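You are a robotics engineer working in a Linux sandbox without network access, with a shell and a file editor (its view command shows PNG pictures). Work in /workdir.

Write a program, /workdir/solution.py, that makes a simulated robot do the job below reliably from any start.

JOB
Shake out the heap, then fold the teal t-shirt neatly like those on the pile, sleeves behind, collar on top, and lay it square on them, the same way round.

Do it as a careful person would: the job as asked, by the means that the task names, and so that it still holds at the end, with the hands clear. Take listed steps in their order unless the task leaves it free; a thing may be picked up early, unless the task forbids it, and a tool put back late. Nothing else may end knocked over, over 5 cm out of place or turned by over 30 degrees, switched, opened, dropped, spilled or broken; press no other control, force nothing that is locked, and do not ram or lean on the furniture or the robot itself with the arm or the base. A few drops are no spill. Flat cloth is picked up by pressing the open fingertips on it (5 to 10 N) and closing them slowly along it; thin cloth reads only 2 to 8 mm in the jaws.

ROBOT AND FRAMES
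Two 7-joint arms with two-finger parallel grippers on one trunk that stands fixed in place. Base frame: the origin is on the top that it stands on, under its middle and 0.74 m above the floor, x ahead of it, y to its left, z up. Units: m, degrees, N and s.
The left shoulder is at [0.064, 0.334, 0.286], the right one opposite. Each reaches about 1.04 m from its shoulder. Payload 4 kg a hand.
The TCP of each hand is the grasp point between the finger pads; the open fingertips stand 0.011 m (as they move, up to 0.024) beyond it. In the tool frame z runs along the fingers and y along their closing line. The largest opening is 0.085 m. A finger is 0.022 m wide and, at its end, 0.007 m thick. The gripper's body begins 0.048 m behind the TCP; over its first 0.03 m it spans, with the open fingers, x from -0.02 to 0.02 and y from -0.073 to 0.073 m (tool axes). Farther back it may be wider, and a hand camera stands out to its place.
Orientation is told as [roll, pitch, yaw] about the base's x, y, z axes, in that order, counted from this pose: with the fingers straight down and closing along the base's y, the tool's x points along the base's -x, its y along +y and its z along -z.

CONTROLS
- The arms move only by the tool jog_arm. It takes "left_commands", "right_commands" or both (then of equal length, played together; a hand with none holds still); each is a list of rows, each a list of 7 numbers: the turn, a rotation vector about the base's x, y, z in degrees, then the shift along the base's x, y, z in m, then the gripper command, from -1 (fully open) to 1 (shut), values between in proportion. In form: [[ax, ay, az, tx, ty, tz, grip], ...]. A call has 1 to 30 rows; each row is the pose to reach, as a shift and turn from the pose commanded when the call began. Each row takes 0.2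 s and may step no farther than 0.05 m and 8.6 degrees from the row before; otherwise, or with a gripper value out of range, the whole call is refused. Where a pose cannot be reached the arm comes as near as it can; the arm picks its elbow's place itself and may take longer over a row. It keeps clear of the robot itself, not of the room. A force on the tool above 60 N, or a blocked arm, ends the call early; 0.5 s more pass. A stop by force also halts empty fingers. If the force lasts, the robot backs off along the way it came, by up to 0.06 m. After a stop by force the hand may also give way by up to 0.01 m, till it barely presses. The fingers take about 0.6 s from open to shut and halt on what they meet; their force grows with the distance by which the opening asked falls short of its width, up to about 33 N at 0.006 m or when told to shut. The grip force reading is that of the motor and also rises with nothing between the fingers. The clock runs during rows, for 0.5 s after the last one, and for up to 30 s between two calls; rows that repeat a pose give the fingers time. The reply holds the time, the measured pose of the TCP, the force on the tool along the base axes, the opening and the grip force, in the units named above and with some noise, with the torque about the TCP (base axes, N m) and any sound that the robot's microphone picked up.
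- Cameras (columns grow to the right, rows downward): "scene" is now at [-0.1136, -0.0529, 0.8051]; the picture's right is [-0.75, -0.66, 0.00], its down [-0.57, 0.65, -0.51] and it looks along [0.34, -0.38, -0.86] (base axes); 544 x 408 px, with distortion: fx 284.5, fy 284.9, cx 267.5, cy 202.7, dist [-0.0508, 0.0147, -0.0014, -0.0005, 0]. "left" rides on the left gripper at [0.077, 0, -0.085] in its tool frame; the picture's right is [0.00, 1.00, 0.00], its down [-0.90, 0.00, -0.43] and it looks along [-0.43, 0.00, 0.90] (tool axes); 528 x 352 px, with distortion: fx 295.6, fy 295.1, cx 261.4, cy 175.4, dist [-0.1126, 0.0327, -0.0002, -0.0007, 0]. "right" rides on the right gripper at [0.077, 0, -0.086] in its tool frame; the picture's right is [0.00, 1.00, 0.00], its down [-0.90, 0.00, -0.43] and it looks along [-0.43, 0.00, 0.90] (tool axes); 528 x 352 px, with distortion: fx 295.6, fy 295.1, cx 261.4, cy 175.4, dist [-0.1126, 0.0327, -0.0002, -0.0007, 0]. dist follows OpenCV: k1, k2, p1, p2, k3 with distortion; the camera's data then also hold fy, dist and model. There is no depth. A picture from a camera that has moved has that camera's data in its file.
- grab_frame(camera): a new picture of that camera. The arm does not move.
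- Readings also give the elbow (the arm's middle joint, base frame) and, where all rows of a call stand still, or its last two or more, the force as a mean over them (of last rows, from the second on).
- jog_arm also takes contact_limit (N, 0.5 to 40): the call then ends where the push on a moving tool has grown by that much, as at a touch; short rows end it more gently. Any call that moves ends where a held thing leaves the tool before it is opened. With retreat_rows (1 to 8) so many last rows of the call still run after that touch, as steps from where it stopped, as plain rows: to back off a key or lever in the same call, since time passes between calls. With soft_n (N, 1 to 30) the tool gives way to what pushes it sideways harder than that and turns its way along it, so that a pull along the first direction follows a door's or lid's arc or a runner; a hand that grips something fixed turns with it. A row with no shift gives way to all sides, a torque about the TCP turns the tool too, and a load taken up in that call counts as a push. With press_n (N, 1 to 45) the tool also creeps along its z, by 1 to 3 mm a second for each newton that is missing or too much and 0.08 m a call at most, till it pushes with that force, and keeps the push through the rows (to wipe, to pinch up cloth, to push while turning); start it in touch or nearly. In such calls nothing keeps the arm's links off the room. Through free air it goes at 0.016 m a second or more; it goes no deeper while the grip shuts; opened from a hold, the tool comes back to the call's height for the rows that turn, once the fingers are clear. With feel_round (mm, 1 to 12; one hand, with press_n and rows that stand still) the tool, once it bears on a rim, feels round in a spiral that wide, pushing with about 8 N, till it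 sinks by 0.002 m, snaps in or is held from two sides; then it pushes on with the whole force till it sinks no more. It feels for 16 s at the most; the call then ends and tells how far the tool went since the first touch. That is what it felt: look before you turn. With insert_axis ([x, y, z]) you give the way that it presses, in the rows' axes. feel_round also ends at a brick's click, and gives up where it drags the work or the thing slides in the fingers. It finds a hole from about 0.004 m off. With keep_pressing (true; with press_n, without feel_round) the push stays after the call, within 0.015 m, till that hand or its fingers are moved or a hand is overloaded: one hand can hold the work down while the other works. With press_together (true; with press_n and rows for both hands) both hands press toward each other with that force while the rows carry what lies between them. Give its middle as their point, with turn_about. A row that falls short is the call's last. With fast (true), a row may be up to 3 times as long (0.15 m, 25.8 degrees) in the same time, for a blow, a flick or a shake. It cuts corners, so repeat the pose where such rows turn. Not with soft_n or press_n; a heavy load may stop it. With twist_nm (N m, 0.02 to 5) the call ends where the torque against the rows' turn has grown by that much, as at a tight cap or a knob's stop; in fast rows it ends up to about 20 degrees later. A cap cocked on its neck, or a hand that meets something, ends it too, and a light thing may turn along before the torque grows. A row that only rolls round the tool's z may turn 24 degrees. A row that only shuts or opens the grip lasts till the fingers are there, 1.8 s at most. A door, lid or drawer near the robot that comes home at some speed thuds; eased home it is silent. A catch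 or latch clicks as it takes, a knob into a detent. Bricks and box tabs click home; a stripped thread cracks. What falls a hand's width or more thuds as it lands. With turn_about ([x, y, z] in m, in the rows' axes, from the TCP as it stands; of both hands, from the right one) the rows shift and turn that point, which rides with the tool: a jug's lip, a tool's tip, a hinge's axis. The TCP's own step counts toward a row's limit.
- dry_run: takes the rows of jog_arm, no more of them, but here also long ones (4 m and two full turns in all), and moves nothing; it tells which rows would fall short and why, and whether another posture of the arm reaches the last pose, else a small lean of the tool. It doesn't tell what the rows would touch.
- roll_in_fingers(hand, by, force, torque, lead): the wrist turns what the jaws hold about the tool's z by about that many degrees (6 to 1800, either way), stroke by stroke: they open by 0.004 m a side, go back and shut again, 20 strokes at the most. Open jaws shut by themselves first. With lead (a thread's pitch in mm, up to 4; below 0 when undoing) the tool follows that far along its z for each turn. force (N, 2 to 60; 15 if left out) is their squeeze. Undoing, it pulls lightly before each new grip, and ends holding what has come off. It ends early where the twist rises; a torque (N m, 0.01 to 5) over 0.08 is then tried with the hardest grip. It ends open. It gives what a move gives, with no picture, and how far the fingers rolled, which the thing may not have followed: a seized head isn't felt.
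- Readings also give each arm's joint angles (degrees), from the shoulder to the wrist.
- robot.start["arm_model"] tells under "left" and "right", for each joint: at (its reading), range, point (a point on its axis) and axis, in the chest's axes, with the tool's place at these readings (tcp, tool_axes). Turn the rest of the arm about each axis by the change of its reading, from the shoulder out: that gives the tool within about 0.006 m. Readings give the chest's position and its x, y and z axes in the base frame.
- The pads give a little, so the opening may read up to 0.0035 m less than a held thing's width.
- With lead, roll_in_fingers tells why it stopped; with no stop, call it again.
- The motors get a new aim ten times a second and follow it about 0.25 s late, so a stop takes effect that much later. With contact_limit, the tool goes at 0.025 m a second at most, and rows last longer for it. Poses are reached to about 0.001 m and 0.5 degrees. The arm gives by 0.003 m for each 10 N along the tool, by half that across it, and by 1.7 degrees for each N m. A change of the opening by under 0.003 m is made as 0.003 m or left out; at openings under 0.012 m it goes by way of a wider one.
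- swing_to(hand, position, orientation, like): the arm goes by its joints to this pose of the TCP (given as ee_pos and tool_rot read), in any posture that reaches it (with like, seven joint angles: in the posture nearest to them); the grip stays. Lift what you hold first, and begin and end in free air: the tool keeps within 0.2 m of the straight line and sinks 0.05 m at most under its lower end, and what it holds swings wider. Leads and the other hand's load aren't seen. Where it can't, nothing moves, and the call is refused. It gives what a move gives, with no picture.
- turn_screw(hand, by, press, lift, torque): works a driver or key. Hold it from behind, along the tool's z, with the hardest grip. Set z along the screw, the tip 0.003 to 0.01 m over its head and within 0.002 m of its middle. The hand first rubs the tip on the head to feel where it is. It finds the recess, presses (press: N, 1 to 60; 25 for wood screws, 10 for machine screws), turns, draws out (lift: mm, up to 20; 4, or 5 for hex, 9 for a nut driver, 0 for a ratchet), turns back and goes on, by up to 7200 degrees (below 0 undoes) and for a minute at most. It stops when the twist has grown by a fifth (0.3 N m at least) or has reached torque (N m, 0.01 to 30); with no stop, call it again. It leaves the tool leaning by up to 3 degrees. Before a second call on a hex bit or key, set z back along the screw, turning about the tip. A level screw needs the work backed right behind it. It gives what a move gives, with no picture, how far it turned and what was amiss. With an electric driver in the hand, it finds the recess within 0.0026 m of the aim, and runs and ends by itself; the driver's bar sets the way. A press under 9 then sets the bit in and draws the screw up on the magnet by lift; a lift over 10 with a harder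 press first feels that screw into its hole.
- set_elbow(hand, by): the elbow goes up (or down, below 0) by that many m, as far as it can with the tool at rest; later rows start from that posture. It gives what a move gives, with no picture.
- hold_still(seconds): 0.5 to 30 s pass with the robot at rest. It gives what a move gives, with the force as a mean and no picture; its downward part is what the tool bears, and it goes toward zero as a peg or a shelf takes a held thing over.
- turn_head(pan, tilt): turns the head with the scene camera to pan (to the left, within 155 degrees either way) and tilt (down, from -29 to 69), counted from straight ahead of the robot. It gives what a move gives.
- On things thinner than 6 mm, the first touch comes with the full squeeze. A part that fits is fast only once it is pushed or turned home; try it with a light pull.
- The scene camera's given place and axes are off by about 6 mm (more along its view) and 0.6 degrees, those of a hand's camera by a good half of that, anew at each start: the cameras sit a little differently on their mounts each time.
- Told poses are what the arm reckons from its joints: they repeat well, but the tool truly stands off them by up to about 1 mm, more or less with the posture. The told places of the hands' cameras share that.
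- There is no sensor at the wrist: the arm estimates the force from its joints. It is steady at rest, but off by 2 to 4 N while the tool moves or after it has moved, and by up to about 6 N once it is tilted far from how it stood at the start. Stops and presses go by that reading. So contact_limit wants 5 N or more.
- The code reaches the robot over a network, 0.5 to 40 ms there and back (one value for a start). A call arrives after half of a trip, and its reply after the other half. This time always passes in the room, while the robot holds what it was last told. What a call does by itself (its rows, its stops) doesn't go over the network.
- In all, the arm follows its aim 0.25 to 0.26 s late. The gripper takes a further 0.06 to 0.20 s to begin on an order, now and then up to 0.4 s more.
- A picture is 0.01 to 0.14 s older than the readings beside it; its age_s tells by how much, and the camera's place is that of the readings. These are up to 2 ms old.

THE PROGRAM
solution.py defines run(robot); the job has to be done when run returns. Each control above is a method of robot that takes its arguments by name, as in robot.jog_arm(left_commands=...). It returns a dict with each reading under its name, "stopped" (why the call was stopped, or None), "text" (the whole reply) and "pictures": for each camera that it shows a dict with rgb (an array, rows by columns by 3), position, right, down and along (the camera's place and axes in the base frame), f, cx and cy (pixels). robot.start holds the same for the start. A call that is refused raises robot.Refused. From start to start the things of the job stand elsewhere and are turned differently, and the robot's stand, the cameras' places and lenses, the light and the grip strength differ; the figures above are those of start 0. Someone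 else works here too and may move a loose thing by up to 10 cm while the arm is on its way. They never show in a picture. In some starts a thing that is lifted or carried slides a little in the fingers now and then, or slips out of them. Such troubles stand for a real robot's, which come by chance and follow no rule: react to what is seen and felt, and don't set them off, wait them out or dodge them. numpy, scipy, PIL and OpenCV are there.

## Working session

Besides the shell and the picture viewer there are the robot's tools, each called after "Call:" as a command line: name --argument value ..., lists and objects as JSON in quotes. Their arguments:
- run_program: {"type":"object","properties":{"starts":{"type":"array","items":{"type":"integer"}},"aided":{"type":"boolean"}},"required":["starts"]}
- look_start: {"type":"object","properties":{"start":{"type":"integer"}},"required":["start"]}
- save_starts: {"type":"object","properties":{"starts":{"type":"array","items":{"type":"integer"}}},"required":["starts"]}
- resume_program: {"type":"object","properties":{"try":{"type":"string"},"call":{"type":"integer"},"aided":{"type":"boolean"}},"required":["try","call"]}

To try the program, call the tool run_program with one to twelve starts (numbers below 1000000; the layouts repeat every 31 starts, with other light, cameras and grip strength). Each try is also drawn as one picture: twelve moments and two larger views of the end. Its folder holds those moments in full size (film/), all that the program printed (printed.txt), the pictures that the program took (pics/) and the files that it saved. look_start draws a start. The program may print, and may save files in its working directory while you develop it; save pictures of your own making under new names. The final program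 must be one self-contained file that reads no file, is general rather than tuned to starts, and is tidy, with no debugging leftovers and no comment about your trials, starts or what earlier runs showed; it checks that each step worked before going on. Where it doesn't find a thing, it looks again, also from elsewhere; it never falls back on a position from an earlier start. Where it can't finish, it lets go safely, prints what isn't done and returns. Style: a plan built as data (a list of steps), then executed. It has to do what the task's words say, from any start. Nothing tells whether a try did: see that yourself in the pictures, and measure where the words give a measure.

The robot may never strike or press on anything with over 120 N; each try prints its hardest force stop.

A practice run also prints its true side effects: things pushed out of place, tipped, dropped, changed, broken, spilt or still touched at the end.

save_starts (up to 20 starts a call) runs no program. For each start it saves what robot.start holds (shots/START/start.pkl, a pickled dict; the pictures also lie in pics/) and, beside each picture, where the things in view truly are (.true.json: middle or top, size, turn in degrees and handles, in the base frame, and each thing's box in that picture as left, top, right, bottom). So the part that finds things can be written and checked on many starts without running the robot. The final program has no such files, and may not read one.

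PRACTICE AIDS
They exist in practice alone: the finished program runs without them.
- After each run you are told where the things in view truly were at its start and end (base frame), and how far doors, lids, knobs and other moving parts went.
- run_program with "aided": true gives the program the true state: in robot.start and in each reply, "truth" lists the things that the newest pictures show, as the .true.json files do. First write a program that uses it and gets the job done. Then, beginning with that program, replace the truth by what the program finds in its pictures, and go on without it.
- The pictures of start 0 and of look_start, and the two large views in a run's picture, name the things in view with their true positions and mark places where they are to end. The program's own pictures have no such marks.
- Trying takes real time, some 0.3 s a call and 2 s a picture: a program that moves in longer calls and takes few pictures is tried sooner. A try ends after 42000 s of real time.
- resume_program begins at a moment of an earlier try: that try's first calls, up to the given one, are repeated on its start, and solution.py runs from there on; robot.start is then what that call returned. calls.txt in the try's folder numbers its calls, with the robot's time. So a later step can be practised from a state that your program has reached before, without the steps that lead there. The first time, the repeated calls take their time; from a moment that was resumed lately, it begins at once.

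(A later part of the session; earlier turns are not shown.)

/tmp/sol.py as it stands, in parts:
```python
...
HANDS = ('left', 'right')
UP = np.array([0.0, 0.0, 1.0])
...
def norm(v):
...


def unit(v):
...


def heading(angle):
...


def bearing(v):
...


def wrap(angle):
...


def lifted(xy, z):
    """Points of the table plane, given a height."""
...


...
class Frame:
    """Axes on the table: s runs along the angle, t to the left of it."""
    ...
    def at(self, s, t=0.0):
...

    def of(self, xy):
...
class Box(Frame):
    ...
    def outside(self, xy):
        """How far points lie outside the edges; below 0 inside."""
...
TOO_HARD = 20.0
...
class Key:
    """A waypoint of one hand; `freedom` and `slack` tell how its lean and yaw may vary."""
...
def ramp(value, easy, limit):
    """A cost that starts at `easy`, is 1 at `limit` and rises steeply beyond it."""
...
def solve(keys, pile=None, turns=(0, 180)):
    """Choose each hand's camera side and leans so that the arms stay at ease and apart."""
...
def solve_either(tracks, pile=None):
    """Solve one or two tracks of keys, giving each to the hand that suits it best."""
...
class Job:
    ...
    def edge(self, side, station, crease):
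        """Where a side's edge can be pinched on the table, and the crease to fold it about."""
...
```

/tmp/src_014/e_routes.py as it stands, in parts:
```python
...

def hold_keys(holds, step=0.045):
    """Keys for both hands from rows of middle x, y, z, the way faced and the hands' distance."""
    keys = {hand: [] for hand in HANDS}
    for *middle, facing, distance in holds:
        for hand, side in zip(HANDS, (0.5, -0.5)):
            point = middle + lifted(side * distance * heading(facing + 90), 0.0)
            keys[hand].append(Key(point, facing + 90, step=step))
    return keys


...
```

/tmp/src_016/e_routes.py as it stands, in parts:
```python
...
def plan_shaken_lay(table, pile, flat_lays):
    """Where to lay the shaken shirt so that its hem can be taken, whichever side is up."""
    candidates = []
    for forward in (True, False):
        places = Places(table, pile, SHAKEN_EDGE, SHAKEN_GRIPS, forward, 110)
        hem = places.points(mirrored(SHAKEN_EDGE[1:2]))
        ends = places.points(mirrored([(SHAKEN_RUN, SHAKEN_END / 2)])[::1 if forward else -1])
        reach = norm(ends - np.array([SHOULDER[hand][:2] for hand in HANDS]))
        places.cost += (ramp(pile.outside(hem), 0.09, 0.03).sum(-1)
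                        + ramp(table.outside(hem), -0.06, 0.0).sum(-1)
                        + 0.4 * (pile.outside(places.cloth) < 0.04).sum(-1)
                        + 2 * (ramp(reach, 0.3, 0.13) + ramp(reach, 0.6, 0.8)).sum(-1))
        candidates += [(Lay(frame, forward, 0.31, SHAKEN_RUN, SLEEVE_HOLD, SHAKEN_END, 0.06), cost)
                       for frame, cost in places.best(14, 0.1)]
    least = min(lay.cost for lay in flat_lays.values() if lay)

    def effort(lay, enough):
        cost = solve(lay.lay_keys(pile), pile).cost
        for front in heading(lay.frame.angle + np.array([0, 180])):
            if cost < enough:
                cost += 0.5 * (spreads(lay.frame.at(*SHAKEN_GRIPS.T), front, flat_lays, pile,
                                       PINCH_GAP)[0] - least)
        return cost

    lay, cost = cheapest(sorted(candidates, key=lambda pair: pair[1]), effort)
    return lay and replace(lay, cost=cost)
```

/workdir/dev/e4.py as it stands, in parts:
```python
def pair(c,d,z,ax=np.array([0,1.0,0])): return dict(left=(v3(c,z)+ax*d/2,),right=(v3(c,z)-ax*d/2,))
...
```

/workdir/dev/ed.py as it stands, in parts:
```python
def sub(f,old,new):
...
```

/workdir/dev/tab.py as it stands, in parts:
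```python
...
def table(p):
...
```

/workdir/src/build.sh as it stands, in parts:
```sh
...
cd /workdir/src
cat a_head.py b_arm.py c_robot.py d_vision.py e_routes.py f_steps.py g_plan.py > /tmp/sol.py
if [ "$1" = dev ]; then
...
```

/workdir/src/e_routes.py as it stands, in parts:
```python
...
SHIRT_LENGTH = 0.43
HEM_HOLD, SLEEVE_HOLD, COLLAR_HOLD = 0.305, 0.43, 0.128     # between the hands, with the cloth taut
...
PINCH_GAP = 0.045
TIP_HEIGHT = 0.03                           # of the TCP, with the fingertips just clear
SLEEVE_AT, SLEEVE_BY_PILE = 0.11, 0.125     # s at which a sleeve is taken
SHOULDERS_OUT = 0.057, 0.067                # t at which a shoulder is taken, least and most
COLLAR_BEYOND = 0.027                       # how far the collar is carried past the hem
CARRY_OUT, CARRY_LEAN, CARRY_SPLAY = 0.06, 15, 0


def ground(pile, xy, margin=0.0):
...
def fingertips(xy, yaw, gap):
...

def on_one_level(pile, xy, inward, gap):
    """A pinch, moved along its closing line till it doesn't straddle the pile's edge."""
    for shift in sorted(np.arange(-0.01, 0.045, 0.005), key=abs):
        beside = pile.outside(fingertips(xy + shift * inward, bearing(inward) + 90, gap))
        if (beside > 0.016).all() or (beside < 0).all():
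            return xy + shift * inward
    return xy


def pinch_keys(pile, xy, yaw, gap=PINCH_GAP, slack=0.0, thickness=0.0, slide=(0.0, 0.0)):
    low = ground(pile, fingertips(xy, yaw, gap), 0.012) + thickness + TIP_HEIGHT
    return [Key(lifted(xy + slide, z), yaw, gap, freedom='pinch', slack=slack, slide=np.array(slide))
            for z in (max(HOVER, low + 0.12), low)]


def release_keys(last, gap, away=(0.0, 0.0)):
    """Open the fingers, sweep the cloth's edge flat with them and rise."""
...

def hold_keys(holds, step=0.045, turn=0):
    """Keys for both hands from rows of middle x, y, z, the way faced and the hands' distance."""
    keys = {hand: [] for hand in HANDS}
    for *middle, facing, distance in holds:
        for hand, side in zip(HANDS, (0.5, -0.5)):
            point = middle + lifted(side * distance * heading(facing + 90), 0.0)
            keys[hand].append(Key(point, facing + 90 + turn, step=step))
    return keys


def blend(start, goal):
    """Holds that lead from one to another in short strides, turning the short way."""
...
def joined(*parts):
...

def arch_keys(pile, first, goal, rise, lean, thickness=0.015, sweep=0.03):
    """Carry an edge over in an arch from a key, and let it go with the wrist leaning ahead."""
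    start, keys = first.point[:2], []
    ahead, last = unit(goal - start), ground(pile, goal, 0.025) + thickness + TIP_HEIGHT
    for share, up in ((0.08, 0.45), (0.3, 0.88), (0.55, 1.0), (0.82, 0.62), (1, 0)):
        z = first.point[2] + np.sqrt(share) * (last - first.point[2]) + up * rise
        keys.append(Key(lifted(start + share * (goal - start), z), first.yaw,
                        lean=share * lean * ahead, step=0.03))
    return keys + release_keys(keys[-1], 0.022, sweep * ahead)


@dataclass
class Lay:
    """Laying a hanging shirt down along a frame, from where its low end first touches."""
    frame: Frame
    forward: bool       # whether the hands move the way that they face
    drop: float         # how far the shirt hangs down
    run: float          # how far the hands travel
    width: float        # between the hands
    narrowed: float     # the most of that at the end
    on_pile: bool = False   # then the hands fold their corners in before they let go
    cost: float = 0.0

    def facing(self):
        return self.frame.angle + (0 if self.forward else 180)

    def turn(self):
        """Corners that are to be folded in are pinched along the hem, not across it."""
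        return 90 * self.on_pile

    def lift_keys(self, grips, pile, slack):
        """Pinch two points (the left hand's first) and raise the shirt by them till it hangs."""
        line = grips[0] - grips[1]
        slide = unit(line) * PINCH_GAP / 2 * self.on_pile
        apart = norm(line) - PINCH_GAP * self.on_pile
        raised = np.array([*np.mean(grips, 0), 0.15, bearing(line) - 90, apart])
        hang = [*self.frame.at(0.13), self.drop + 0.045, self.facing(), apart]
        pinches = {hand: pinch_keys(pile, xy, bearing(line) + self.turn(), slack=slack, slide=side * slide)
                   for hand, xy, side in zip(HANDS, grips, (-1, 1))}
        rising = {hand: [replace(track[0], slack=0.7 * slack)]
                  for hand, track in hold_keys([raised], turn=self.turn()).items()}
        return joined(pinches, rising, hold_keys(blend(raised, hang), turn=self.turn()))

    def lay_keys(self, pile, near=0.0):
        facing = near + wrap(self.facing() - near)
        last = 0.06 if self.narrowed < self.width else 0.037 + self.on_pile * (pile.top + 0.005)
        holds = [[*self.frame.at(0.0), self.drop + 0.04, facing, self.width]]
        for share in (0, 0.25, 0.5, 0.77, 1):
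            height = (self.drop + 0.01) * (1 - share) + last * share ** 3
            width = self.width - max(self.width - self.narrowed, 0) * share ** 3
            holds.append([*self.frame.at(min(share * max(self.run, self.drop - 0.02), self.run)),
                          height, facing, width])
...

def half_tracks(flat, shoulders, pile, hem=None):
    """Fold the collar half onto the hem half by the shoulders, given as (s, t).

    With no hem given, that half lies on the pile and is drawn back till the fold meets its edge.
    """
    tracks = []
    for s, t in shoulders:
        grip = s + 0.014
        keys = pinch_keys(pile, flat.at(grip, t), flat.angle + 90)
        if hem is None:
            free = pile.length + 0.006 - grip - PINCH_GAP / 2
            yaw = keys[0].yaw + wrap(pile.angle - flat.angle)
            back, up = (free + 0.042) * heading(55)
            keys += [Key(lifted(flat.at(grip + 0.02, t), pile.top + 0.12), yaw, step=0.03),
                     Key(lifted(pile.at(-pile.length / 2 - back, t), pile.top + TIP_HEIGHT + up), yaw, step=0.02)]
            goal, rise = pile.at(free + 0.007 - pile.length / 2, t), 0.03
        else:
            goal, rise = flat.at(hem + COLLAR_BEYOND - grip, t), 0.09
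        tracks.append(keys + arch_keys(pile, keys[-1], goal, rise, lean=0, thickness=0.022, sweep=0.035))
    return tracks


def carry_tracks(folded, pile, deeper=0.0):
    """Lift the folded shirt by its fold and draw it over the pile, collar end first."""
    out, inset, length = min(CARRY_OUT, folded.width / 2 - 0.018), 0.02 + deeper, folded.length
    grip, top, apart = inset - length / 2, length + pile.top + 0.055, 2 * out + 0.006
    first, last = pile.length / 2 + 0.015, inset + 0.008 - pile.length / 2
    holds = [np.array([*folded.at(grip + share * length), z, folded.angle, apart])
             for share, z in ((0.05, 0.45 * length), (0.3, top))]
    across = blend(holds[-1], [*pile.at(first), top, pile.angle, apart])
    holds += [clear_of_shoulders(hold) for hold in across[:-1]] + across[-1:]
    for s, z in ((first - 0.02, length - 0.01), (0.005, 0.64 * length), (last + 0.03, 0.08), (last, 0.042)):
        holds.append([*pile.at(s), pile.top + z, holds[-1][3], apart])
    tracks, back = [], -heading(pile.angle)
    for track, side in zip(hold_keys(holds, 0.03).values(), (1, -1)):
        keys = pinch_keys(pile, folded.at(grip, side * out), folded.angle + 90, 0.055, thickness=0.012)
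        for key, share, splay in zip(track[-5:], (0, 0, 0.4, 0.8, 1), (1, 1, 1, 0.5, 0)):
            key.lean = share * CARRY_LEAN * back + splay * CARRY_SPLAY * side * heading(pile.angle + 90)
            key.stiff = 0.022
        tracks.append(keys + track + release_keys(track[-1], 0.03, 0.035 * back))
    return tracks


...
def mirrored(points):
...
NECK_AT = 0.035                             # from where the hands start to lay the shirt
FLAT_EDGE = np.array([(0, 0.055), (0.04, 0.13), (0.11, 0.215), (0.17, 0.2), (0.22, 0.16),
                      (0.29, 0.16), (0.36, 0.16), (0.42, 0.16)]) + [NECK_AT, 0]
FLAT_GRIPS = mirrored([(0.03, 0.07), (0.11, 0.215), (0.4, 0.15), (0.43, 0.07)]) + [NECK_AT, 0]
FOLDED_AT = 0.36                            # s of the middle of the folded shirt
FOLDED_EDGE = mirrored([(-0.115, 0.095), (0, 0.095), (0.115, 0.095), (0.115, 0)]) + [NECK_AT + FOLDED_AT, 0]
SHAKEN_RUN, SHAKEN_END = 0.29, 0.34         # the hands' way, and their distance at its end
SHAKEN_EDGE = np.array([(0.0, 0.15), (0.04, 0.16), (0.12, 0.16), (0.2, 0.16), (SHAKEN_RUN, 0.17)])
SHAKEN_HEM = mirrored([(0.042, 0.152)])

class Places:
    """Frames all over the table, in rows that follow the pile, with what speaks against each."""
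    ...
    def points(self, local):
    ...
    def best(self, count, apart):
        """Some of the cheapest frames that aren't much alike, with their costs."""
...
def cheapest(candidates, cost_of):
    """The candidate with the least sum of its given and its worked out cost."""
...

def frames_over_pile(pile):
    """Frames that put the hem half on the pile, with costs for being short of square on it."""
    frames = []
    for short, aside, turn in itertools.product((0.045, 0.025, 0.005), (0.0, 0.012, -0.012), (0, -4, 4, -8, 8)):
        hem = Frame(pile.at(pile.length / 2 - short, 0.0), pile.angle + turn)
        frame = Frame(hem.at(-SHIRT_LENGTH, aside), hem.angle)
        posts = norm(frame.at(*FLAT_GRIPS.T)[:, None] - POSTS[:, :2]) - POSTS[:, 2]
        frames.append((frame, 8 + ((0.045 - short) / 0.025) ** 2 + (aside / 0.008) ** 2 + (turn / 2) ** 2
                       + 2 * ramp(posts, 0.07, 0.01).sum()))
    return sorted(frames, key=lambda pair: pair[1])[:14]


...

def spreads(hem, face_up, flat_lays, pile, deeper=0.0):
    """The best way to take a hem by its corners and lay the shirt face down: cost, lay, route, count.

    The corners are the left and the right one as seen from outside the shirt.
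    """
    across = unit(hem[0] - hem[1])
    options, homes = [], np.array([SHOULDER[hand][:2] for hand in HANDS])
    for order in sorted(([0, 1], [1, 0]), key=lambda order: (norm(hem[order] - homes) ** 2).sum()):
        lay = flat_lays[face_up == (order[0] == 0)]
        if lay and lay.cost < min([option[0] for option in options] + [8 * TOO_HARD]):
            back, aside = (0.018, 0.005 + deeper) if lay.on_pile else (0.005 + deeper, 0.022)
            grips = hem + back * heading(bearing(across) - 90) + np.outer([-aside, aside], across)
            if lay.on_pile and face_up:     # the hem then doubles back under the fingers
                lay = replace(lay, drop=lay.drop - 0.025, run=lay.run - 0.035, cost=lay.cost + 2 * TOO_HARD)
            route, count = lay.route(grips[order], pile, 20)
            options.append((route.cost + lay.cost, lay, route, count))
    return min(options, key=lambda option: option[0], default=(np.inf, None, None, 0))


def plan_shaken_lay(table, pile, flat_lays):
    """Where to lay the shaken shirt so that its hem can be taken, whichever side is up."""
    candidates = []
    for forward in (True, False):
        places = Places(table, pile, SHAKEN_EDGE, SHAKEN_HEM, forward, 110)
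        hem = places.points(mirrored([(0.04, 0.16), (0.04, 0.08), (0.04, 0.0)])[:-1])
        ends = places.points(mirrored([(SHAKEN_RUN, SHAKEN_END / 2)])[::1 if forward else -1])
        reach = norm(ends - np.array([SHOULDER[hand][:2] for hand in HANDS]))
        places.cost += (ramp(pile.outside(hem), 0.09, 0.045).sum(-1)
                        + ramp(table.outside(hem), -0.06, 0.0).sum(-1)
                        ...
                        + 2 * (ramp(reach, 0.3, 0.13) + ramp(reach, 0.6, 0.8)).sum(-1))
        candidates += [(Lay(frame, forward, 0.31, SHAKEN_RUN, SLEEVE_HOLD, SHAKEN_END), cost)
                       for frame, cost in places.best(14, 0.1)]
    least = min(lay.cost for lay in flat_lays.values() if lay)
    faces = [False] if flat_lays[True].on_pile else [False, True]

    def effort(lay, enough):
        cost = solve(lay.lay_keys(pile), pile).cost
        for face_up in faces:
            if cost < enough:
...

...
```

```bash
cd /workdir; cat dev/carry.py; python3 dev/carry.py 024; python3 dev/strip.py 024; tail -12 runs/024_start253/log.txt | cut -c1-420; cat runs/024_start253/printed.txt | tail -20 | cut -c1-600
```

```text
"""carry.py RUNprefix... : hem, pinch and result in the folded box's / pile's frame"""
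import sys,glob,re,json,numpy as np
def fr(o,a):
    c,s=np.cos(np.radians(a)),np.sin(np.radians(a)); return lambda p:np.round(1000*np.array([(np.array(p)[...,:2]-o)@[c,s],(np.array(p)[...,:2]-o)@[-s,c]]).T).astype(int).tolist()
def box(l):
    m=re.search(r'(\[.*?\]) (\S+) (\S+) (\S+)',l); return np.array(json.loads(m[1])),float(m[2]),float(m[3]),float(m[4])
def tr(l):
    m=re.search(r'own (\[\[.*?\]\]) neck (\[.*?\]) top (\S+) open (\S+)(?: corners (.*))?',l); return json.loads(m[1]),json.loads(m[2]),float(m[3]),m[4],json.loads(m[5]) if m[5] else None
for a in sys.argv[1:]:
  for d in sorted(glob.glob(f'/workdir/runs/{a}*')):
    T=open(d+'/log.txt').read()
    if 'RESULT' not in T: continue
    head,tail=T.split('STEP check',1)
    po,pa,pl,pw=box([l for l in head.split('\n') if '   pile ' in l][-1][20:]); P=fr(po,pa)
    print('==',d[-12:])
    st=head.rsplit('STEP stack',1)[1] if 'STEP stack' in head else ''
    if 'pinched' in st:
        pre=head.rsplit('STEP stack',1)[0].split('\n'); o,an,L,W=box([l for l in pre if '   box ' in l][-1][20:]); F=fr(o,an)
        t=[l for l in pre if 'truth own' in l]
        g=[json.loads(x) for x in re.findall(r'at (\[.*?\])',st)]
        print('  box',L,W,'pinch',F(g),re.findall(r'w(0\.\d+) g(\d+)',[l for l in st.split('\n') if 'pinched' in l][-1]),'REGRIP'*('regrip' in st))
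        if t: own,neck,top,op,cs=tr(t[-1]); print('  before hem',F(own[:2]),'neck',F(neck),'corners',F(cs),'top',top)
    t=[l for l in tail.split('\n') if 'truth own' in l]
    if t: own,neck,top,op,cs=tr(t[0]); print('  after  hem',P(own[:2]),'neck',P(neck),'corners',P(cs),'top',round(top-0.042,3),op)
    print('  ',re.sub(r'np.float\d\d|[()]','',re.sub(r'(\.\d{3})\d+',r'\1',re.search('RESULT.*',tail)[0])))
== 024_start251
  after  hem [[57, 23], [58, 11]] neck [106, -16] corners [[118, -62], [98, 57], [-110, 82], [-101, -82]] top 0.043 0.25
   RESULT 0.006, 0.018, 0.004, 3.0, 0.154
== 024_start253
  box 0.221 0.174 pinch [[-91, 58], [-90, -62]] [('0.0067', '19'), ('0.0055', '38')] 
  before hem [[79, -5], [71, -17]] neck [110, -13] corners [[-108, -84], [102, -76], [94, 71], [-103, 77]] top 0.042
  after  hem [[86, 40], [80, -54]] neck [101, 0] corners [[79, -105], [62, 108], [-110, 68], [-112, -86]] top 0.04 0.28
   RESULT 0.019, -0.018, -0.006, 4.0, 0.211
== 024_start256
  box 0.214 0.164 pinch [[-88, 58], [-87, -61]] [('0.0076', '12'), ('0.0072', '24')] 
  before hem [[83, 11], [79, -5]] neck [99, -24] corners [[-101, -81], [99, -79], [97, 67], [-102, 79]] top 0.042
  after  hem [[85, 8], [99, -30]] neck [103, -13] corners [[90, -95], [89, 90], [-101, 83], [-106, -78]] top 0.033 0.26
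   RESULT 0.004, -0.006, -0.011, -3.0, 0.175
== 024_start258
  box 0.207 0.163 pinch [[-83, 63], [-83, -54]] [('0.0081', '13'), ('0.0073', '38')] 
  before hem [[81, 14], [76, 10]] neck [102, -12] corners [[-97, -71], [103, -82], [85, 84], [-101, 82]] top 0.048
  after  hem [[73, 28], [64, -22]] neck [89, -25] corners [[84, 83], [-104, 70], [-118, -77], [80, -108]] top 0.039 0.25
   RESULT 0.014, -0.012, -0.02, -5.0, 0.167
== 024_start261
  box 0.222 0.175 pinch [[-91, 59], [-91, -60]] [('0.0075', '14'), ('0.0072', '27')] 
  before hem [[89, 2], [79, -13]] neck [106, -4] corners [[-101, -83], [98, -78], [95, 85], [-101, 74]] top 0.043
  after  hem [[79, 24], [66, -48]] neck [95, -21] corners [[71, 97], [-106, 64], [-114, -92], [79, -99]] top 0.04 0.26
   RESULT 0.016, -0.022, -0.01, -3.0, 0.216
== 024_start264
  after  hem [[27, -2], [50, 2]] neck [78, -4] corners [[66, 70], [-94, 87], [-97, -91], [74, -79]] top 0.047 0.24
   RESULT 0.009, -0.011, -0.016, -1.0, 0.235
== 024_start267
  box 0.215 0.177 pinch [[-88, 66], [-88, -54]] [('0.0088', '13'), ('0.0085', '17')] 
  before hem [[79, 12], [70, -16]] neck [100, 14] corners [[103, 82], [-96, 89], [-107, -76], [110, -65]] top 0.052
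  after  hem [[89, 49], [77, -47]] neck [101, 3] corners [[97, 105], [-100, 76], [-99, -87], [97, -104]] top 0.033 0.27
   RESULT 0.011, 0.006, -0.0, 1.0, 0.123
== 024_start268
  box 0.212 0.174 pinch [[-86, 60], [-86, -60]] [('0.0066', '38'), ('0.0077', '21')] 
  before hem [[88, 14], [55, -9]] neck [102, -6] corners [[81, 77], [-101, 87], [-99, -86], [90, -78]] top 0.042
  after  hem [[92, 20], [66, -12]] neck [92, -7] corners [[79, -96], [92, 81], [-108, 87], [-102, -85]] top 0.045 0.25
   RESULT 0.006, -0.014, 0.002, -1.0, 0.224
== 024_start270
  box 0.208 0.175 pinch [[-85, 59], [-84, -53]] [('0.0065', '39'), ('0.0077', '20')] 
  before hem [[76, 1], [78, -9]] neck [99, -24] corners [[93, -91], [80, 80], [-106, 77], [-95, -75]] top 0.049
  after  hem [[79, 35], [86, -37]] neck [91, -16] corners [[86, -99], [69, 101], [-104, 69], [-104, -77]] top 0.043 0.25
   RESULT 0.015, -0.011, -0.018, -3.0, 0.203
== 024_start274
  after  hem [[68, 131], [62, -1]] neck [90, -15] corners [[97, -82], [67, 141], [-87, 118], [-99, -90]] top 0.058 0.3
   RESULT 0.029, 0.017, -0.004, -2.0, 0.255
== 024_start277
  box 0.221 0.158 pinch [[-91, 60], [-91, -60]] [('0.0072', '30'), ('0.0069', '14')] 
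  before hem [[77, 16], [68, 7]] neck [104, -10] corners [[103, 77], [-102, 79], [-112, -72], [102, -66]] top 0.042
  after  hem [[84, 26], [90, -37]] neck [95, -4] corners [[98, -99], [95, 90], [-99, 82], [-108, -71]] top 0.035 0.26
   RESULT 0.009, 0.003, -0.006, -1.0, 0.119
024_start253 neck t [0, 1, 2] first ['84', '78', '78', '75'] 0.03:-68/73 0.06:-75/85 0.12:-71/90 0.18:-73/77 0.24:-75/79 0.30:-75/77 0.36:-73/75 0.40:-73/75
024_start256 neck t [-2, 3, 4] first ['89', '85', '83', '79'] 0.03:-60/86 0.06:-63/89 0.12:-61/95 0.18:-63/85 0.24:-65/83 0.30:-69/83 0.36:-71/81 0.40:-73/81
024_start258 neck t [1, 3, 16] first ['88', '80', '76', '76'] 0.03:-57/99 0.06:-57/103 0.12:-59/97 0.18:-61/89 0.24:-65/85 0.30:-68/79 0.36:-69/77 0.40:-67/77
024_start261 neck t [0, 3, 2] first ['90', '77', '75', '75'] 0.03:-74/82 0.06:-76/92 0.12:-72/86 0.18:-74/78 0.24:-76/74 0.30:-76/76 0.36:-78/76 0.40:-78/76
024_start262 neck t [-3, -1, -1] first ['92', '85', '87', '87'] 0.03:-69/89 0.06:-73/95 0.12:-73/81 0.18:-75/88 0.24:-75/89 0.30:-75/89 0.36:-77/91 0.40:-77/91
024_start267 neck t [4, 7, 7] first ['86', '80', '82', '84'] 0.03:-71/89 0.06:-71/87 0.12:-73/83 0.18:-75/81 0.24:-77/81 0.30:-77/83 0.36:-77/85 0.40:-77/85
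024_start268 neck t [-1, 2, 3] first ['84', '80', '83', '80'] 0.03:-69/85 0.06:-73/90 0.12:-79/83 0.18:-85/81 0.24:-87/81 0.30:-87/85 0.36:-83/87 0.40:-79/83
024_start270 neck t [-2, 0, 0, -4] first ['75', '83', '79', '69'] 0.03:-70/78 0.06:-70/95 0.12:-60/92 0.18:-54/86 0.24:-64/82 0.30:-66/80 0.36:-68/76 0.40:-68/72
024_start277 neck t [-1, 1, 41] first ['84', '82', '84', '82'] 0.03:nan/118 0.06:-34/121 0.12:-40/110 0.18:-49/102 0.24:-58/96 0.30:-64/90 0.36:-71/86 0.40:-72/80
 345.0  2651    swing_to right 0.052 [14.4, 33.6, -17.6, 94.8, -18.4, 50.3, 92.2]
 345.7  2653    shift left 0.012
 346.5  2654    shift right 0.011
 354.0  2951    pinched l w0.0067 g19 z0.034 F[-0.4, 1.7, 6.9] r w0.0055 g38 z0.034 F[-0.6, -0.9, 7.4]
 367.9  3274 STEP check after call 122
 380.2  3283    truth own [[0.634, -0.323, 0.054], [0.54, -0.316, 0.047], [0.586, -0.291, 0.048], [0.61, -0.249, 0.061]] neck [0.594, -0.338, 0.049] top 0.082 open 0.28 corners [[0.489, -0.315, 0.063], [0.702, -0.3, 0.054], [0.664, -0.128, 0.062], [0.51, -0.124, 0.053]]
 380.2  3283    look v11_check.png right eye [0.593, -0.235, 0.501]
 380.2  3284    RESULT (0.019, -0.018, -0.006, 4.0, 0.211)
 386.1  3288    swing_to right 0.046 [-37.2, 52.9, -15.0, 62.5, -15.2, 79.8, -59.5]
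 388.2  3290    swing_to right 0.038 [-36.4, 47.7, -14.6, 53.6, -16.4, 92.7, -64.3]
 388.2  3290 STEP clear after call 131
 392.2  3293 END
```

```bash
cd /workdir; python3 dev/last.py 024 n=2 only=size,check size=300 crop=105 cols=6
```

```text
(no output)
```

View /workdir/pics/v.png

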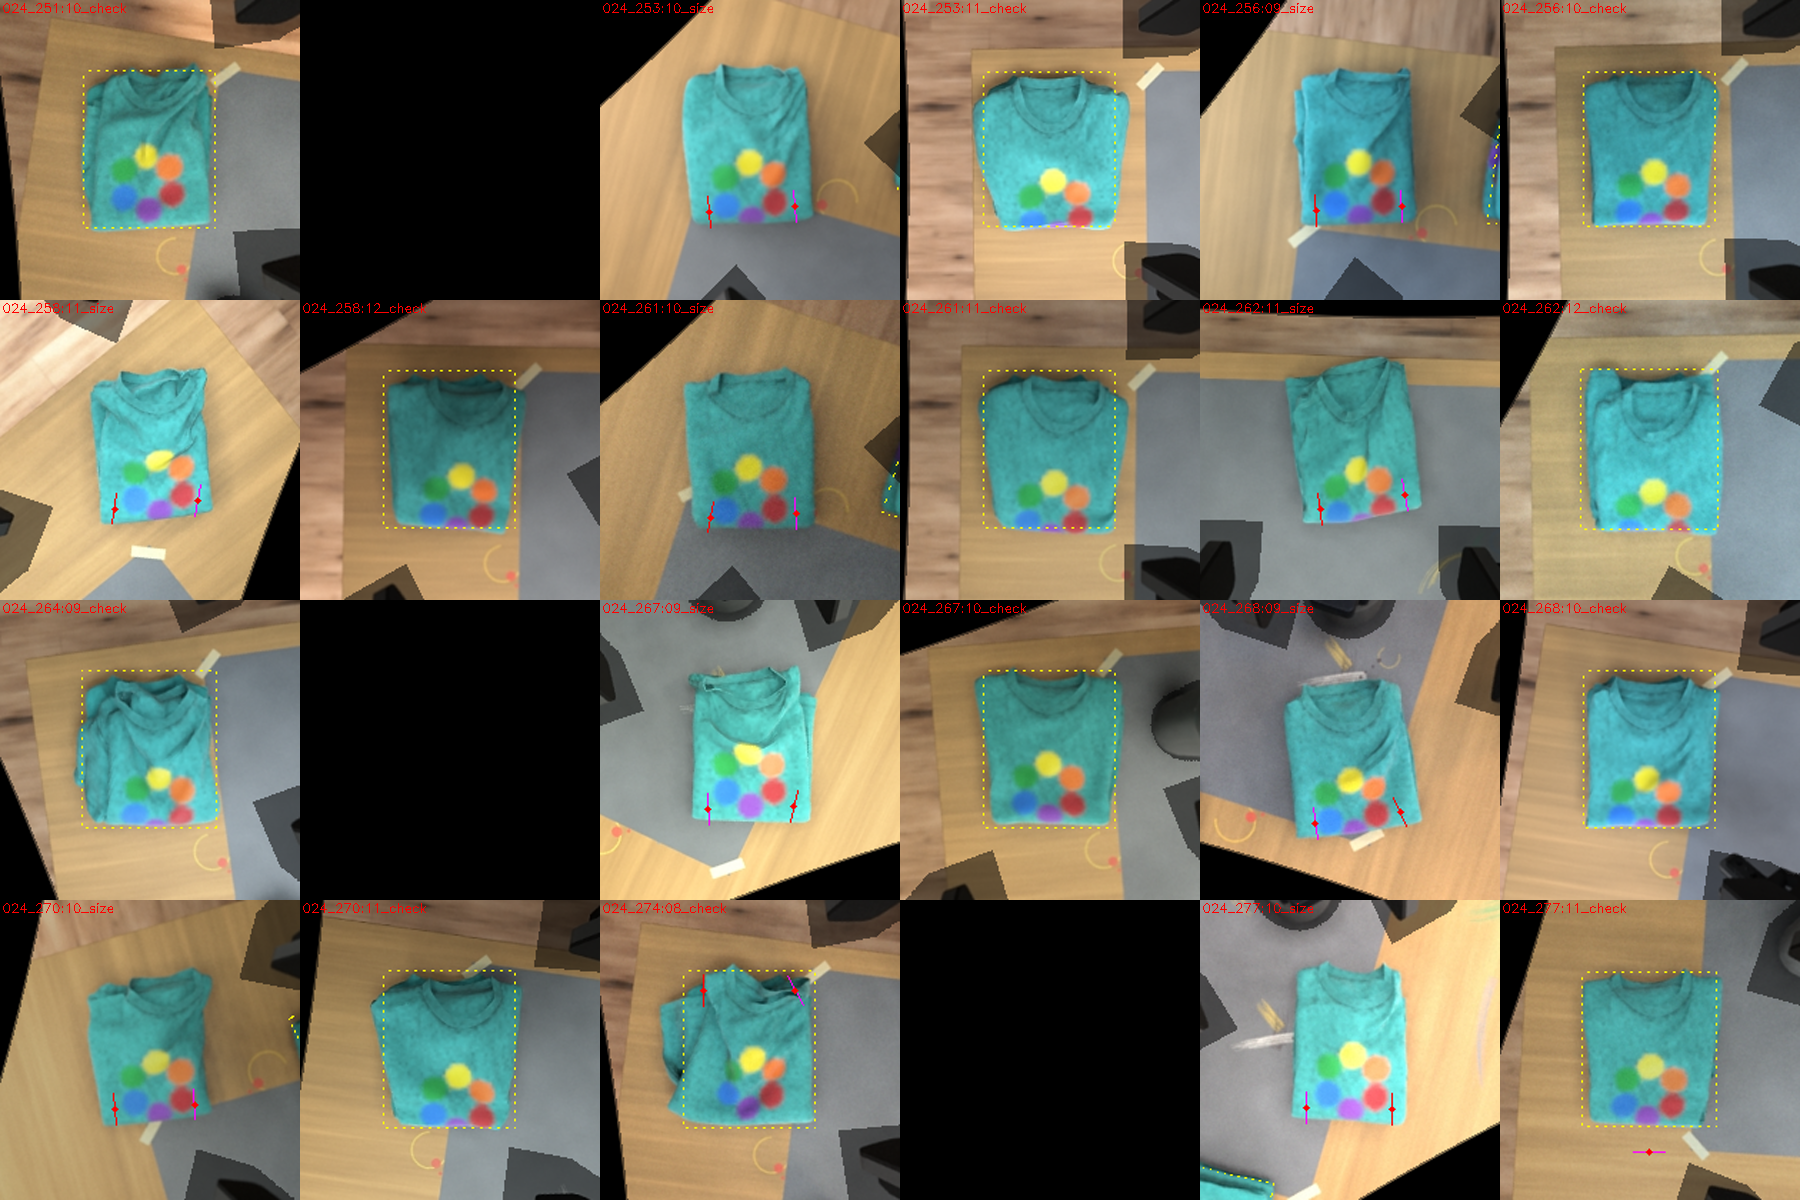

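```bash
cd /workdir; mkdir -p old/ctx12; cp src/*.py old/ctx12/
cat dev/ed.py; cd src; PYTHONPATH=../dev python3 - <<'E'
from ed import *
f='e_routes.py'
sub(f,'''SLEEVE_AT, SLEEVE_BY_PILE = 0.11, 0.125     # s at which a sleeve is taken
''','''SLEEVE_AT = 0.11                            # s at which a sleeve is taken
''')
sub(f,'''COLLAR_BEYOND = 0.027                       # how far the collar is carried past the hem
CARRY_OUT, CARRY_LEAN, CARRY_SPLAY = 0.06, 15, 0
''','''COLLAR_BEYOND = 0.05                        # how far the collar is carried past the hem
CARRY_OUT = 0.06                            # t at which the folded shirt is taken
CARRY_LEAN, CARRY_SPLAY = 15, 20            # the wrists lean back and apart as they lay it down
''')
s=open(f).read()
a=s.index('def on_one_level'); b=s.index('def pinch_keys')
s=s[:a]+'''def beside(pile, xy, inward, gap):
    """A pinch, moved along its closing line till both fingertips come down beside the pile."""
    for shift in sorted(np.arange(-0.021, 0.045, 0.003), key=abs):
        if (pile.outside(fingertips(xy + shift * inward, bearing(inward) + 90, gap)) > 0.015).all():
            return xy + shift * inward
    return xy


'''+s[b:]
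a=s.index('@dataclass\nclass Lay'); b=s.index('def half_tracks')
s=s[:a]+'''@dataclass
class Lay:
    """Laying a hanging shirt down along a frame, from where its low end first touches."""
    frame: Frame
    forward: bool       # whether the hands move the way that they face
    drop: float         # how far the shirt hangs down
    run: float          # how far the hands travel
    width: float        # between the hands
    narrowed: float     # the most of that at the end
    low: float          # the height at which they let go
    cost: float = 0.0

    def facing(self):
        return self.frame.angle + (0 if self.forward else 180)

    def lift_keys(self, grips, pile, slack):
        """Pinch two points (the left hand's first) and raise the shirt by them till it hangs."""
        line = grips[0] - grips[1]
        raised = np.array([*np.mean(grips, 0), 0.15, bearing(line) - 90, norm(line)])
        hang = [*self.frame.at(0.13), self.drop + 0.045, self.facing(), norm(line)]
        pinches = {hand: pinch_keys(pile, xy, bearing(line), slack=slack) for hand, xy in zip(HANDS, grips)}
        rising = {hand: [replace(key, slack=0.7 * slack)] for hand, (key,) in hold_keys([raised]).items()}
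        return joined(pinches, rising, hold_keys(blend(raised, hang)))

    def lay_keys(self, pile, near=0.0):
        facing = near + wrap(self.facing() - near)
        holds = [[*self.frame.at(0.0), self.drop + 0.04, facing, self.width]]
        for share in (0, 0.25, 0.5, 0.77, 1):
            height = (self.drop + 0.01) * (1 - share) + self.low * share ** 3
            width = self.width - max(self.width - self.narrowed, 0) * share ** 3
            holds.append([*self.frame.at(min(share * max(self.run, self.drop - 0.02), self.run)),
                          height, facing, width])
        keys = hold_keys(holds, 0.04)
        ahead = heading(self.frame.angle)
        for track in keys.values():
            for key in track:
                key.point[2] = max(key.point[2], ground(pile, key.point[:2], 0.025) + LAID_HEIGHT)
            track[-2].lean, track[-1].lean = 15 * ahead, 30 * ahead
            track += release_keys(track[-1], 0.03, 0.025 * ahead)
        return keys

    def route(self, grips, pile, slack):
        """The whole way from the pinch to letting go, and how many of its keys are the lift."""
        lift = self.lift_keys(grips, pile, slack)
        keys = joined(lift, self.lay_keys(pile, lift['left'][-1].yaw - 90))
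        return solve(keys, pile), len(lift['left'])


def raised_by(pile, flat):
    """How high the hem half of a flat shirt lies."""
    return ground(pile, flat.at(0.28))


def side_tracks(flat, side, edges, pile):
    """Fold a side onto the back by one or two points of its edge: rows of s, t and the crease's t."""
    tracks, gap, inward = [], 0.042, heading(flat.angle - 90 * side)
    step = raised_by(pile, flat)
    pull = (0.005 + step / 3) * (len(edges) - 1)
    for (s, out, crease), apart in zip(edges, (-pull, pull)):
        start = beside(pile, flat.at(s, side * (out - 0.005)), inward, gap)
        flap = max(side * flat.of(start)[1] - crease - gap / 2, 0)
        way = max(flap + np.hypot(flap, step) + gap / 2, out - crease)
        goal = start + way * inward + apart * heading(flat.angle)
        keys = pinch_keys(pile, start, flat.angle, gap, slide=gap / 2 * inward)
        tracks.append(keys + arch_keys(keys[-1], lifted(goal, step + 0.015), min(0.05, 0.7 * way), 35))
    return tracks


'''+s[b:]
open(f,'w').write(s)
sub(f,'''def arch_keys(pile, first, goal, rise, lean, thickness=0.015, sweep=0.03):
    """Carry an edge over in an arch from a key, and let it go with the wrist leaning ahead."""
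    start, keys = first.point[:2], []
    ahead, last = unit(goal - start), ground(pile, goal, 0.025) + thickness + TIP_HEIGHT
    for share, up in ((0.08, 0.45), (0.3, 0.88), (0.55, 1.0), (0.82, 0.62), (1, 0)):
        z = first.point[2] + np.sqrt(share) * (last - first.point[2]) + up * rise
        keys.append(Key(lifted(start + share * (goal - start), z), first.yaw,
                        lean=share * lean * ahead, step=0.03))
''','''def arch_keys(first, goal, rise, lean, sweep=0.03):
    """Carry an edge over in an arch from a key, and let it go with the wrist leaning ahead."""
    way, keys = goal + TIP_HEIGHT * UP - first.point, []
    ahead = unit(way[:2])
    for share, up in ((0.08, 0.45), (0.3, 0.88), (0.55, 1.0), (0.82, 0.62), (1, 0)):
        point = first.point + way * [share, share, np.sqrt(share)] + up * rise * UP
        keys.append(Key(point, first.yaw, lean=share * lean * ahead, step=0.03))
''')
sub(f,'''def hold_keys(holds, step=0.045, turn=0):''','''def hold_keys(holds, step=0.045):''')
sub(f,'facing + 90 + turn, step','facing + 90, step')
sub(f,'''TIP_HEIGHT = 0.03                           # of the TCP, with the fingertips just clear
''','''TIP_HEIGHT, LAID_HEIGHT = 0.03, 0.037       # of the TCP, as it is about to pinch and to let go
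''')
s=open(f).read()
a=s.index('def half_tracks'); b=s.index('def carry_tracks')
s=s[:a]+'''def half_tracks(flat, shoulders, hem, pile):
    """Fold the collar half onto the hem half by the shoulders, given as (s, t).

    If the hem half lies on the pile, it is first drawn back till the fold meets the pile's edge.
    """
    tracks, step = [], raised_by(pile, flat)
    for s, t in shoulders:
        grip = s + 0.014
        keys = pinch_keys(pile, flat.at(grip, t), flat.angle + 90)
        goal, rise = flat.at(hem + COLLAR_BEYOND - grip, t), 0.09
        if step:
            free = pile.length + 0.006 - grip - PINCH_GAP / 2
            yaw = keys[0].yaw + wrap(pile.angle - flat.angle)
            back, up = (free + 0.042) * heading(55)
            keys += [Key(lifted(flat.at(grip + 0.02, t), step + 0.12), yaw, step=0.03),
                     Key(lifted(pile.at(-pile.length / 2 - back, t), step + TIP_HEIGHT + up), yaw, step=0.02)]
            goal, rise = pile.at(free + FOLD_INSIDE - pile.length / 2, t), 0.03
        tracks.append(keys + arch_keys(keys[-1], lifted(goal, step + 0.022), rise, 0, sweep=0.035))
    return tracks


'''+s[b:]
a=s.index('def frames_over_pile'); b=s.index('def spreads')
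s=s[:a]+'''def frames_over_pile(table, pile):
    """Frames that put the hem half square on the pile and its corners just beyond, with their costs."""
    frames = []
    for beyond, aside, turn in itertools.product((0.025, 0.015), (0.0, 0.008, -0.008), (0, -3, 3, -6, 6)):
        middle = Frame(pile.at(0.0, aside), pile.angle + turn)
        frame = Frame(middle.at(pile.length / 2 + beyond - DRAPED_RUN - NECK_AT), middle.angle)
        tips = frame.at(*mirrored([(NECK_AT + SLEEVE_AT, 0.2), (NECK_AT + DRAPED_RUN, 0.15)]).T)
        frames.append((frame, 8 + (0.025 - beyond) / 0.02 + (aside / 0.008) ** 2 + (turn / 4) ** 2
                       + (np.maximum(table.outside(tips) / 0.015 + 0.7, 0) ** 2).sum()))
    return sorted(frames, key=lambda pair: pair[1])[:10]


def plan_flat_lay(table, pile, place, forward):
    """Where to fold: clear of the pile if there is room, else with the hem half square on it."""
    def lay_at(frame):
        if raised_by(pile, frame):
            return Lay(frame, forward, SHIRT_LENGTH, DRAPED_RUN, HEM_HOLD, DRAPED_END, LAID_HEIGHT)
        return Lay(frame, forward, SHIRT_LENGTH, SHIRT_LENGTH, HEM_HOLD, np.inf, LAID_HEIGHT)

    def effort(frame, enough):
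        lay, flat = lay_at(frame), Frame(frame.at(NECK_AT), frame.angle)
        cost = solve(lay.lay_keys(pile), pile).cost
        edges = [(SLEEVE_AT, 0.21, 0.08), (lay.run - 0.025, 0.155, 0.09)]
        later = [(half_tracks(flat, mirrored([(0.005, SHOULDERS_OUT[0])]), lay.run, pile), pile)]
        later += [(side_tracks(flat, side, edges, pile), pile) for side in (1, -1)]
        if not raised_by(pile, flat):
            folded = replace(pile, origin=flat.at(FOLDED_AT), angle=flat.angle)
            later.append((carry_tracks(folded, place), place))
        for tracks, obstacle in later:
            if cost < enough:
                cost += 0.5 * min(solve_either(tracks, obstacle).cost, 10 * TOO_HARD)
        return cost

    places = Places(table, pile, FLAT_EDGE, FLAT_GRIPS, forward, 85)
    places.cost += (ramp(pile.outside(places.cloth).min(-1), 0.05, 0.02)
                    + ramp(place.outside(places.points(FOLDED_EDGE)).min(-1), 0.07, 0.04))
    frame, cost = cheapest(places.best(8, 0.03), effort)
    if forward and cost > 2 * TOO_HARD:
        frame, cost = min((frame, cost), cheapest(frames_over_pile(table, pile), effort), key=lambda pair: pair[1])
    return frame and replace(lay_at(frame), cost=cost)


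'''+s[b:]
open(f,'w').write(s)
sub(f,'''CARRY_OUT = 0.06 ''','''FOLD_INSIDE = 0.007                         # from the pile's edge to a fold that is made on it
CARRY_OUT = 0.06 ''')
sub(f,'''SHAKEN_RUN, SHAKEN_END = 0.29, 0.34         # the hands' way, and their distance at its end
''','''SHAKEN_RUN, SHAKEN_END = 0.29, 0.34         # the hands' way, and their distance at its end
DRAPED_RUN, DRAPED_END = 0.40, 0.28         # the same, laying it flat over the pile
''')
sub(f,'''            back, aside = (0.018, 0.005 + deeper) if lay.on_pile else (0.005 + deeper, 0.022)
            grips = hem + back * heading(bearing(across) - 90) + np.outer([-aside, aside], across)
            if lay.on_pile and face_up:     # the hem then doubles back under the fingers
                lay = replace(lay, drop=lay.drop - 0.025, run=lay.run - 0.035, cost=lay.cost + 2 * TOO_HARD)
''','''            grips = hem + (0.005 + deeper) * heading(bearing(across) - 90) + np.outer([-0.022, 0.022], across)
''')
sub(f,'SLEEVE_HOLD, SHAKEN_END), cost)','SLEEVE_HOLD, SHAKEN_END, 0.06), cost)')
sub(f,'''    faces = [False] if flat_lays[True].on_pile else [False, True]

    def effort(lay, enough):
        cost = solve(lay.lay_keys(pile), pile).cost
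''','''    cramped = any(raised_by(pile, lay.frame) for lay in flat_lays.values() if lay and lay.cost == least)

    def effort(lay, enough):
        cost, faces = solve(lay.lay_keys(pile), pile).cost, [lay.forward] if cramped else [False, True]
''')
sub(f,'''             for share, z in ((0.05, 0.45 * length), (0.3, top))]''','''             for share, z in ((0.05, ground(pile, folded.origin) + 0.45 * length), (0.3, top))]''')
E
grep -n "front up\|lays" ../runs/02[0-4]*/log.txt | grep -B0 -A1 "True, True" | cut -c1-330 | head -50
```

```text
def sub(f,old,new):
    f='/workdir/src/'+f; s=open(f).read(); assert s.count(old)==1,(f,s.count(old),old); open(f,'w').write(s.replace(old,new))
def between(f,a,b,new):
    f='/workdir/src/'+f; s=open(f).read(); i=s.index(a); j=s.index(b,i) if b else len(s); open(f,'w').write(s[:i]+new+s[j:])
../runs/020_start125/log.txt:15:  42.8   152    lays {True: ([0.119, 0.142], -47.168, True, True, 23.966), False: ([0.375, -0.252], 102.832, False, False, 150.076), 'shaken': ([0.514, 0.04], -137.168, False, False, 14.11)} place [0.352, -0.11]
../runs/020_start125/log.txt:28: 117.3   735    front up False
../runs/020_start126/log.txt:15:  41.9   130    lays {True: ([0.136, 0.119], -48.207, True, True, 21.661), False: ([0.428, -0.297], 111.793, False, False, 164.29), 'shaken': ([0.435, 0.085], -128.207, False, False, 13.312)} place [0.379, -0.152]
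../runs/020_start126/log.txt:28: 112.4   647    front up False
../runs/020_start128/log.txt:15:  43.4   159    lays {True: ([0.12, 0.084], -37.664, True, True, 20.181), False: ([0.528, -0.181], 162.336, False, False, 188.579), 'shaken': ([0.42, 0.104], -127.664, False, False, 14.004)} place [0.393, -0.127]
../runs/020_start128/log.txt:29: 112.7   746    front up False
--
../runs/020_start130/log.txt:15:  40.4   162    lays {True: ([0.154, 0.177], -45.916, True, True, 21.071), False: ([0.481, 0.041], -135.916, False, False, 135.461), 'shaken': ([0.538, 0.068], -135.916, False, False, 14.676)} place [0.394, -0.071]
../runs/020_start130/log.txt:28: 121.2   807    front up False
--
../runs/020_start140/log.txt:15:  42.3   137    lays {True: ([0.159, 0.176], -52.592, True, True, 25.033), False: ([0.468, 0.002], -142.592, False, False, 178.575), 'shaken': ([0.503, 0.055], -132.592, False, False, 20.578)} place [0.369, -0.098]
../runs/020_start140/log.txt:29: 120.0   869    front up False
../runs/020_start142/log.txt:15:  43.5   161    lays {True: ([0.136, 0.169], -46.899, True, True, 21.66), False: ([0.445, 0.043], -136.899, False, False, 156.473), 'shaken': ([0.502, 0.041], -136.899, False, False, 19.316)} place [0.384, -0.096]
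../runs/020_start142/log.txt:28: 121.9   751    front up False
--
../runs/020_start145/log.txt:15:  42.4   160    lays {True: ([0.112, 0.075], -34.3, True, True, 20.874), False: ([0.492, -0.014], -144.3, False, False, 167.149), 'shaken': ([0.399, 0.098], -124.3, False, False, 15.153)} place [0.396, -0.119]
../runs/020_start145/log.txt:28: 117.1   754    front up False
../runs/020_start150/log.txt:15:  41.8   114    lays {True: ([0.089, 0.095], -37.483, True, True, 29.703), False: ([0.394, -0.239], 112.517, False, False, 169.181), 'shaken': ([0.405, 0.105], -127.483, False, False, 19.593)} place [0.347, -0.103]
../runs/020_start150/log.txt:29: 119.9   932    front up False
../runs/021_start156/log.txt:15:  41.5   161    lays {True: ([0.124, 0.144], -47.628, True, True, 23.853), False: ([0.377, -0.253], 102.372, False, False, 143.05), 'shaken': ([0.464, 0.097], -117.628, False, False, 16.107)} place [0.355, -0.11]
../runs/021_start156/log.txt:33: 125.7   870    front up False
../runs/021_start157/log.txt:15:  42.6   154    lays {True: ([0.13, 0.124], -47.678, True, True, 22.181), False: ([0.349, -0.117], 122.322, False, False, 185.587), 'shaken': ([0.524, -0.012], -137.678, False, False, 14.085)} place [0.376, -0.146]
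../runs/021_start157/log.txt:28: 122.0   694    front up False
../runs/021_start159/log.txt:15:  42.0   161    lays {True: ([0.125, 0.083], -37.937, True, True, 19.701), False: ([0.5, -0.031], -147.937, False, False, 184.748), 'shaken': ([0.426, 0.102], -127.937, False, False, 12.448)} place [0.398, -0.129]
../runs/021_start159/log.txt:29: 122.9   775    front up False
--
../runs/021_start161/log.txt:15:  42.9   161    lays {True: ([0.155, 0.183], -45.937, True, True, 24.768), False: ([0.482, 0.047], -135.937, False, False, 134.442), 'shaken': ([0.539, 0.074], -135.937, False, False, 17.736)} place [0.396, -0.065]
../runs/021_start161/log.txt:29: 125.4   694    front up False
--
../runs/021_start173/log.txt:15:  42.7   159    lays {True: ([0.149, 0.157], -47.085, True, True, 21.946), False: ([0.448, 0.042], -137.085, False, False, 134.872), 'shaken': ([0.504, 0.04], -137.085, False, False, 19.317)} place [0.386, -0.097]
../runs/021_start173/log.txt:30: 126.9   831    front up False
../runs/021_start176/log.txt:15:  43.1   171    lays {True: ([0.118, 0.076], -34.179, True, True, 22.266), False: ([0.499, -0.013], -144.179, False, False, 160.698), 'shaken': ([0.405, 0.099], -124.179, False, False, 17.251)} place [0.404, -0.118]
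../runs/021_start176/log.txt:31: 122.0   670    front up False
--
../runs/022_start196/log.txt:15:  44.4   254    lays {True: ([0.45, 0.09], -88.573, True, True, 43.721), False: ([0.608, 0.189], -158.573, False, False, 21.863), 'shaken': ([0.248, 0.18], -18.573, True, False, 9.031)} place [0.458, -0.235]
../runs/022_start196/log.txt:29: 113.7   831    front up True
--
../runs/022_start197/log.txt:15:  44.3   190    lays {True: ([0.094, 0.088], -45.742, True, True, 28.934), False: ([0.347, -0.287], 104.258, False, False, 145.836), 'shaken': ([0.437, 0.051], -135.742, False, False, 16.489)} place [0.321, -0.145]
../runs/022_start197/log.txt:29: 127.4   843    front up False
--
../runs/024_start251/log.txt:25: 109.2   230    lays {True: ([0.08, 0.163], -39.709, True, True, 48.318), False: ([0.369, -0.195], 114.291, False, False, 150.191), 'shaken': ([0.435, 0.103], -125.709, False, False, 21.162)} place [0.318, -0.06]
../runs/024_start251/log.txt:40: 180.9   943    front up False
--
../runs/024_start264/log.txt:24: 101.3   180    lays {True: ([0.159, 0.178], -52.665, True, True, 26.762), False: ([0.537, -0.12], 167.335, False, False, 143.006), 'shaken': ([0.194, -0.23], 37.335, True, False, 22.2)} place [0.369, -0.097]
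../runs/024_start264/log.txt:37: 169.7   792    front up True
--
../runs/024_start274/log.txt:24:  97.2   220    lays {True: ([0.109, 0.12], -41.937, True, True, 31.753), False: ([0.392, -0.241], 112.063, False, False, 146.21), 'shaken': ([0.47, 0.054], -127.937, False, False, 13.812)} place [0.347, -0.104]
../runs/024_start274/log.txt:38: 185.6  1196    front up False
```

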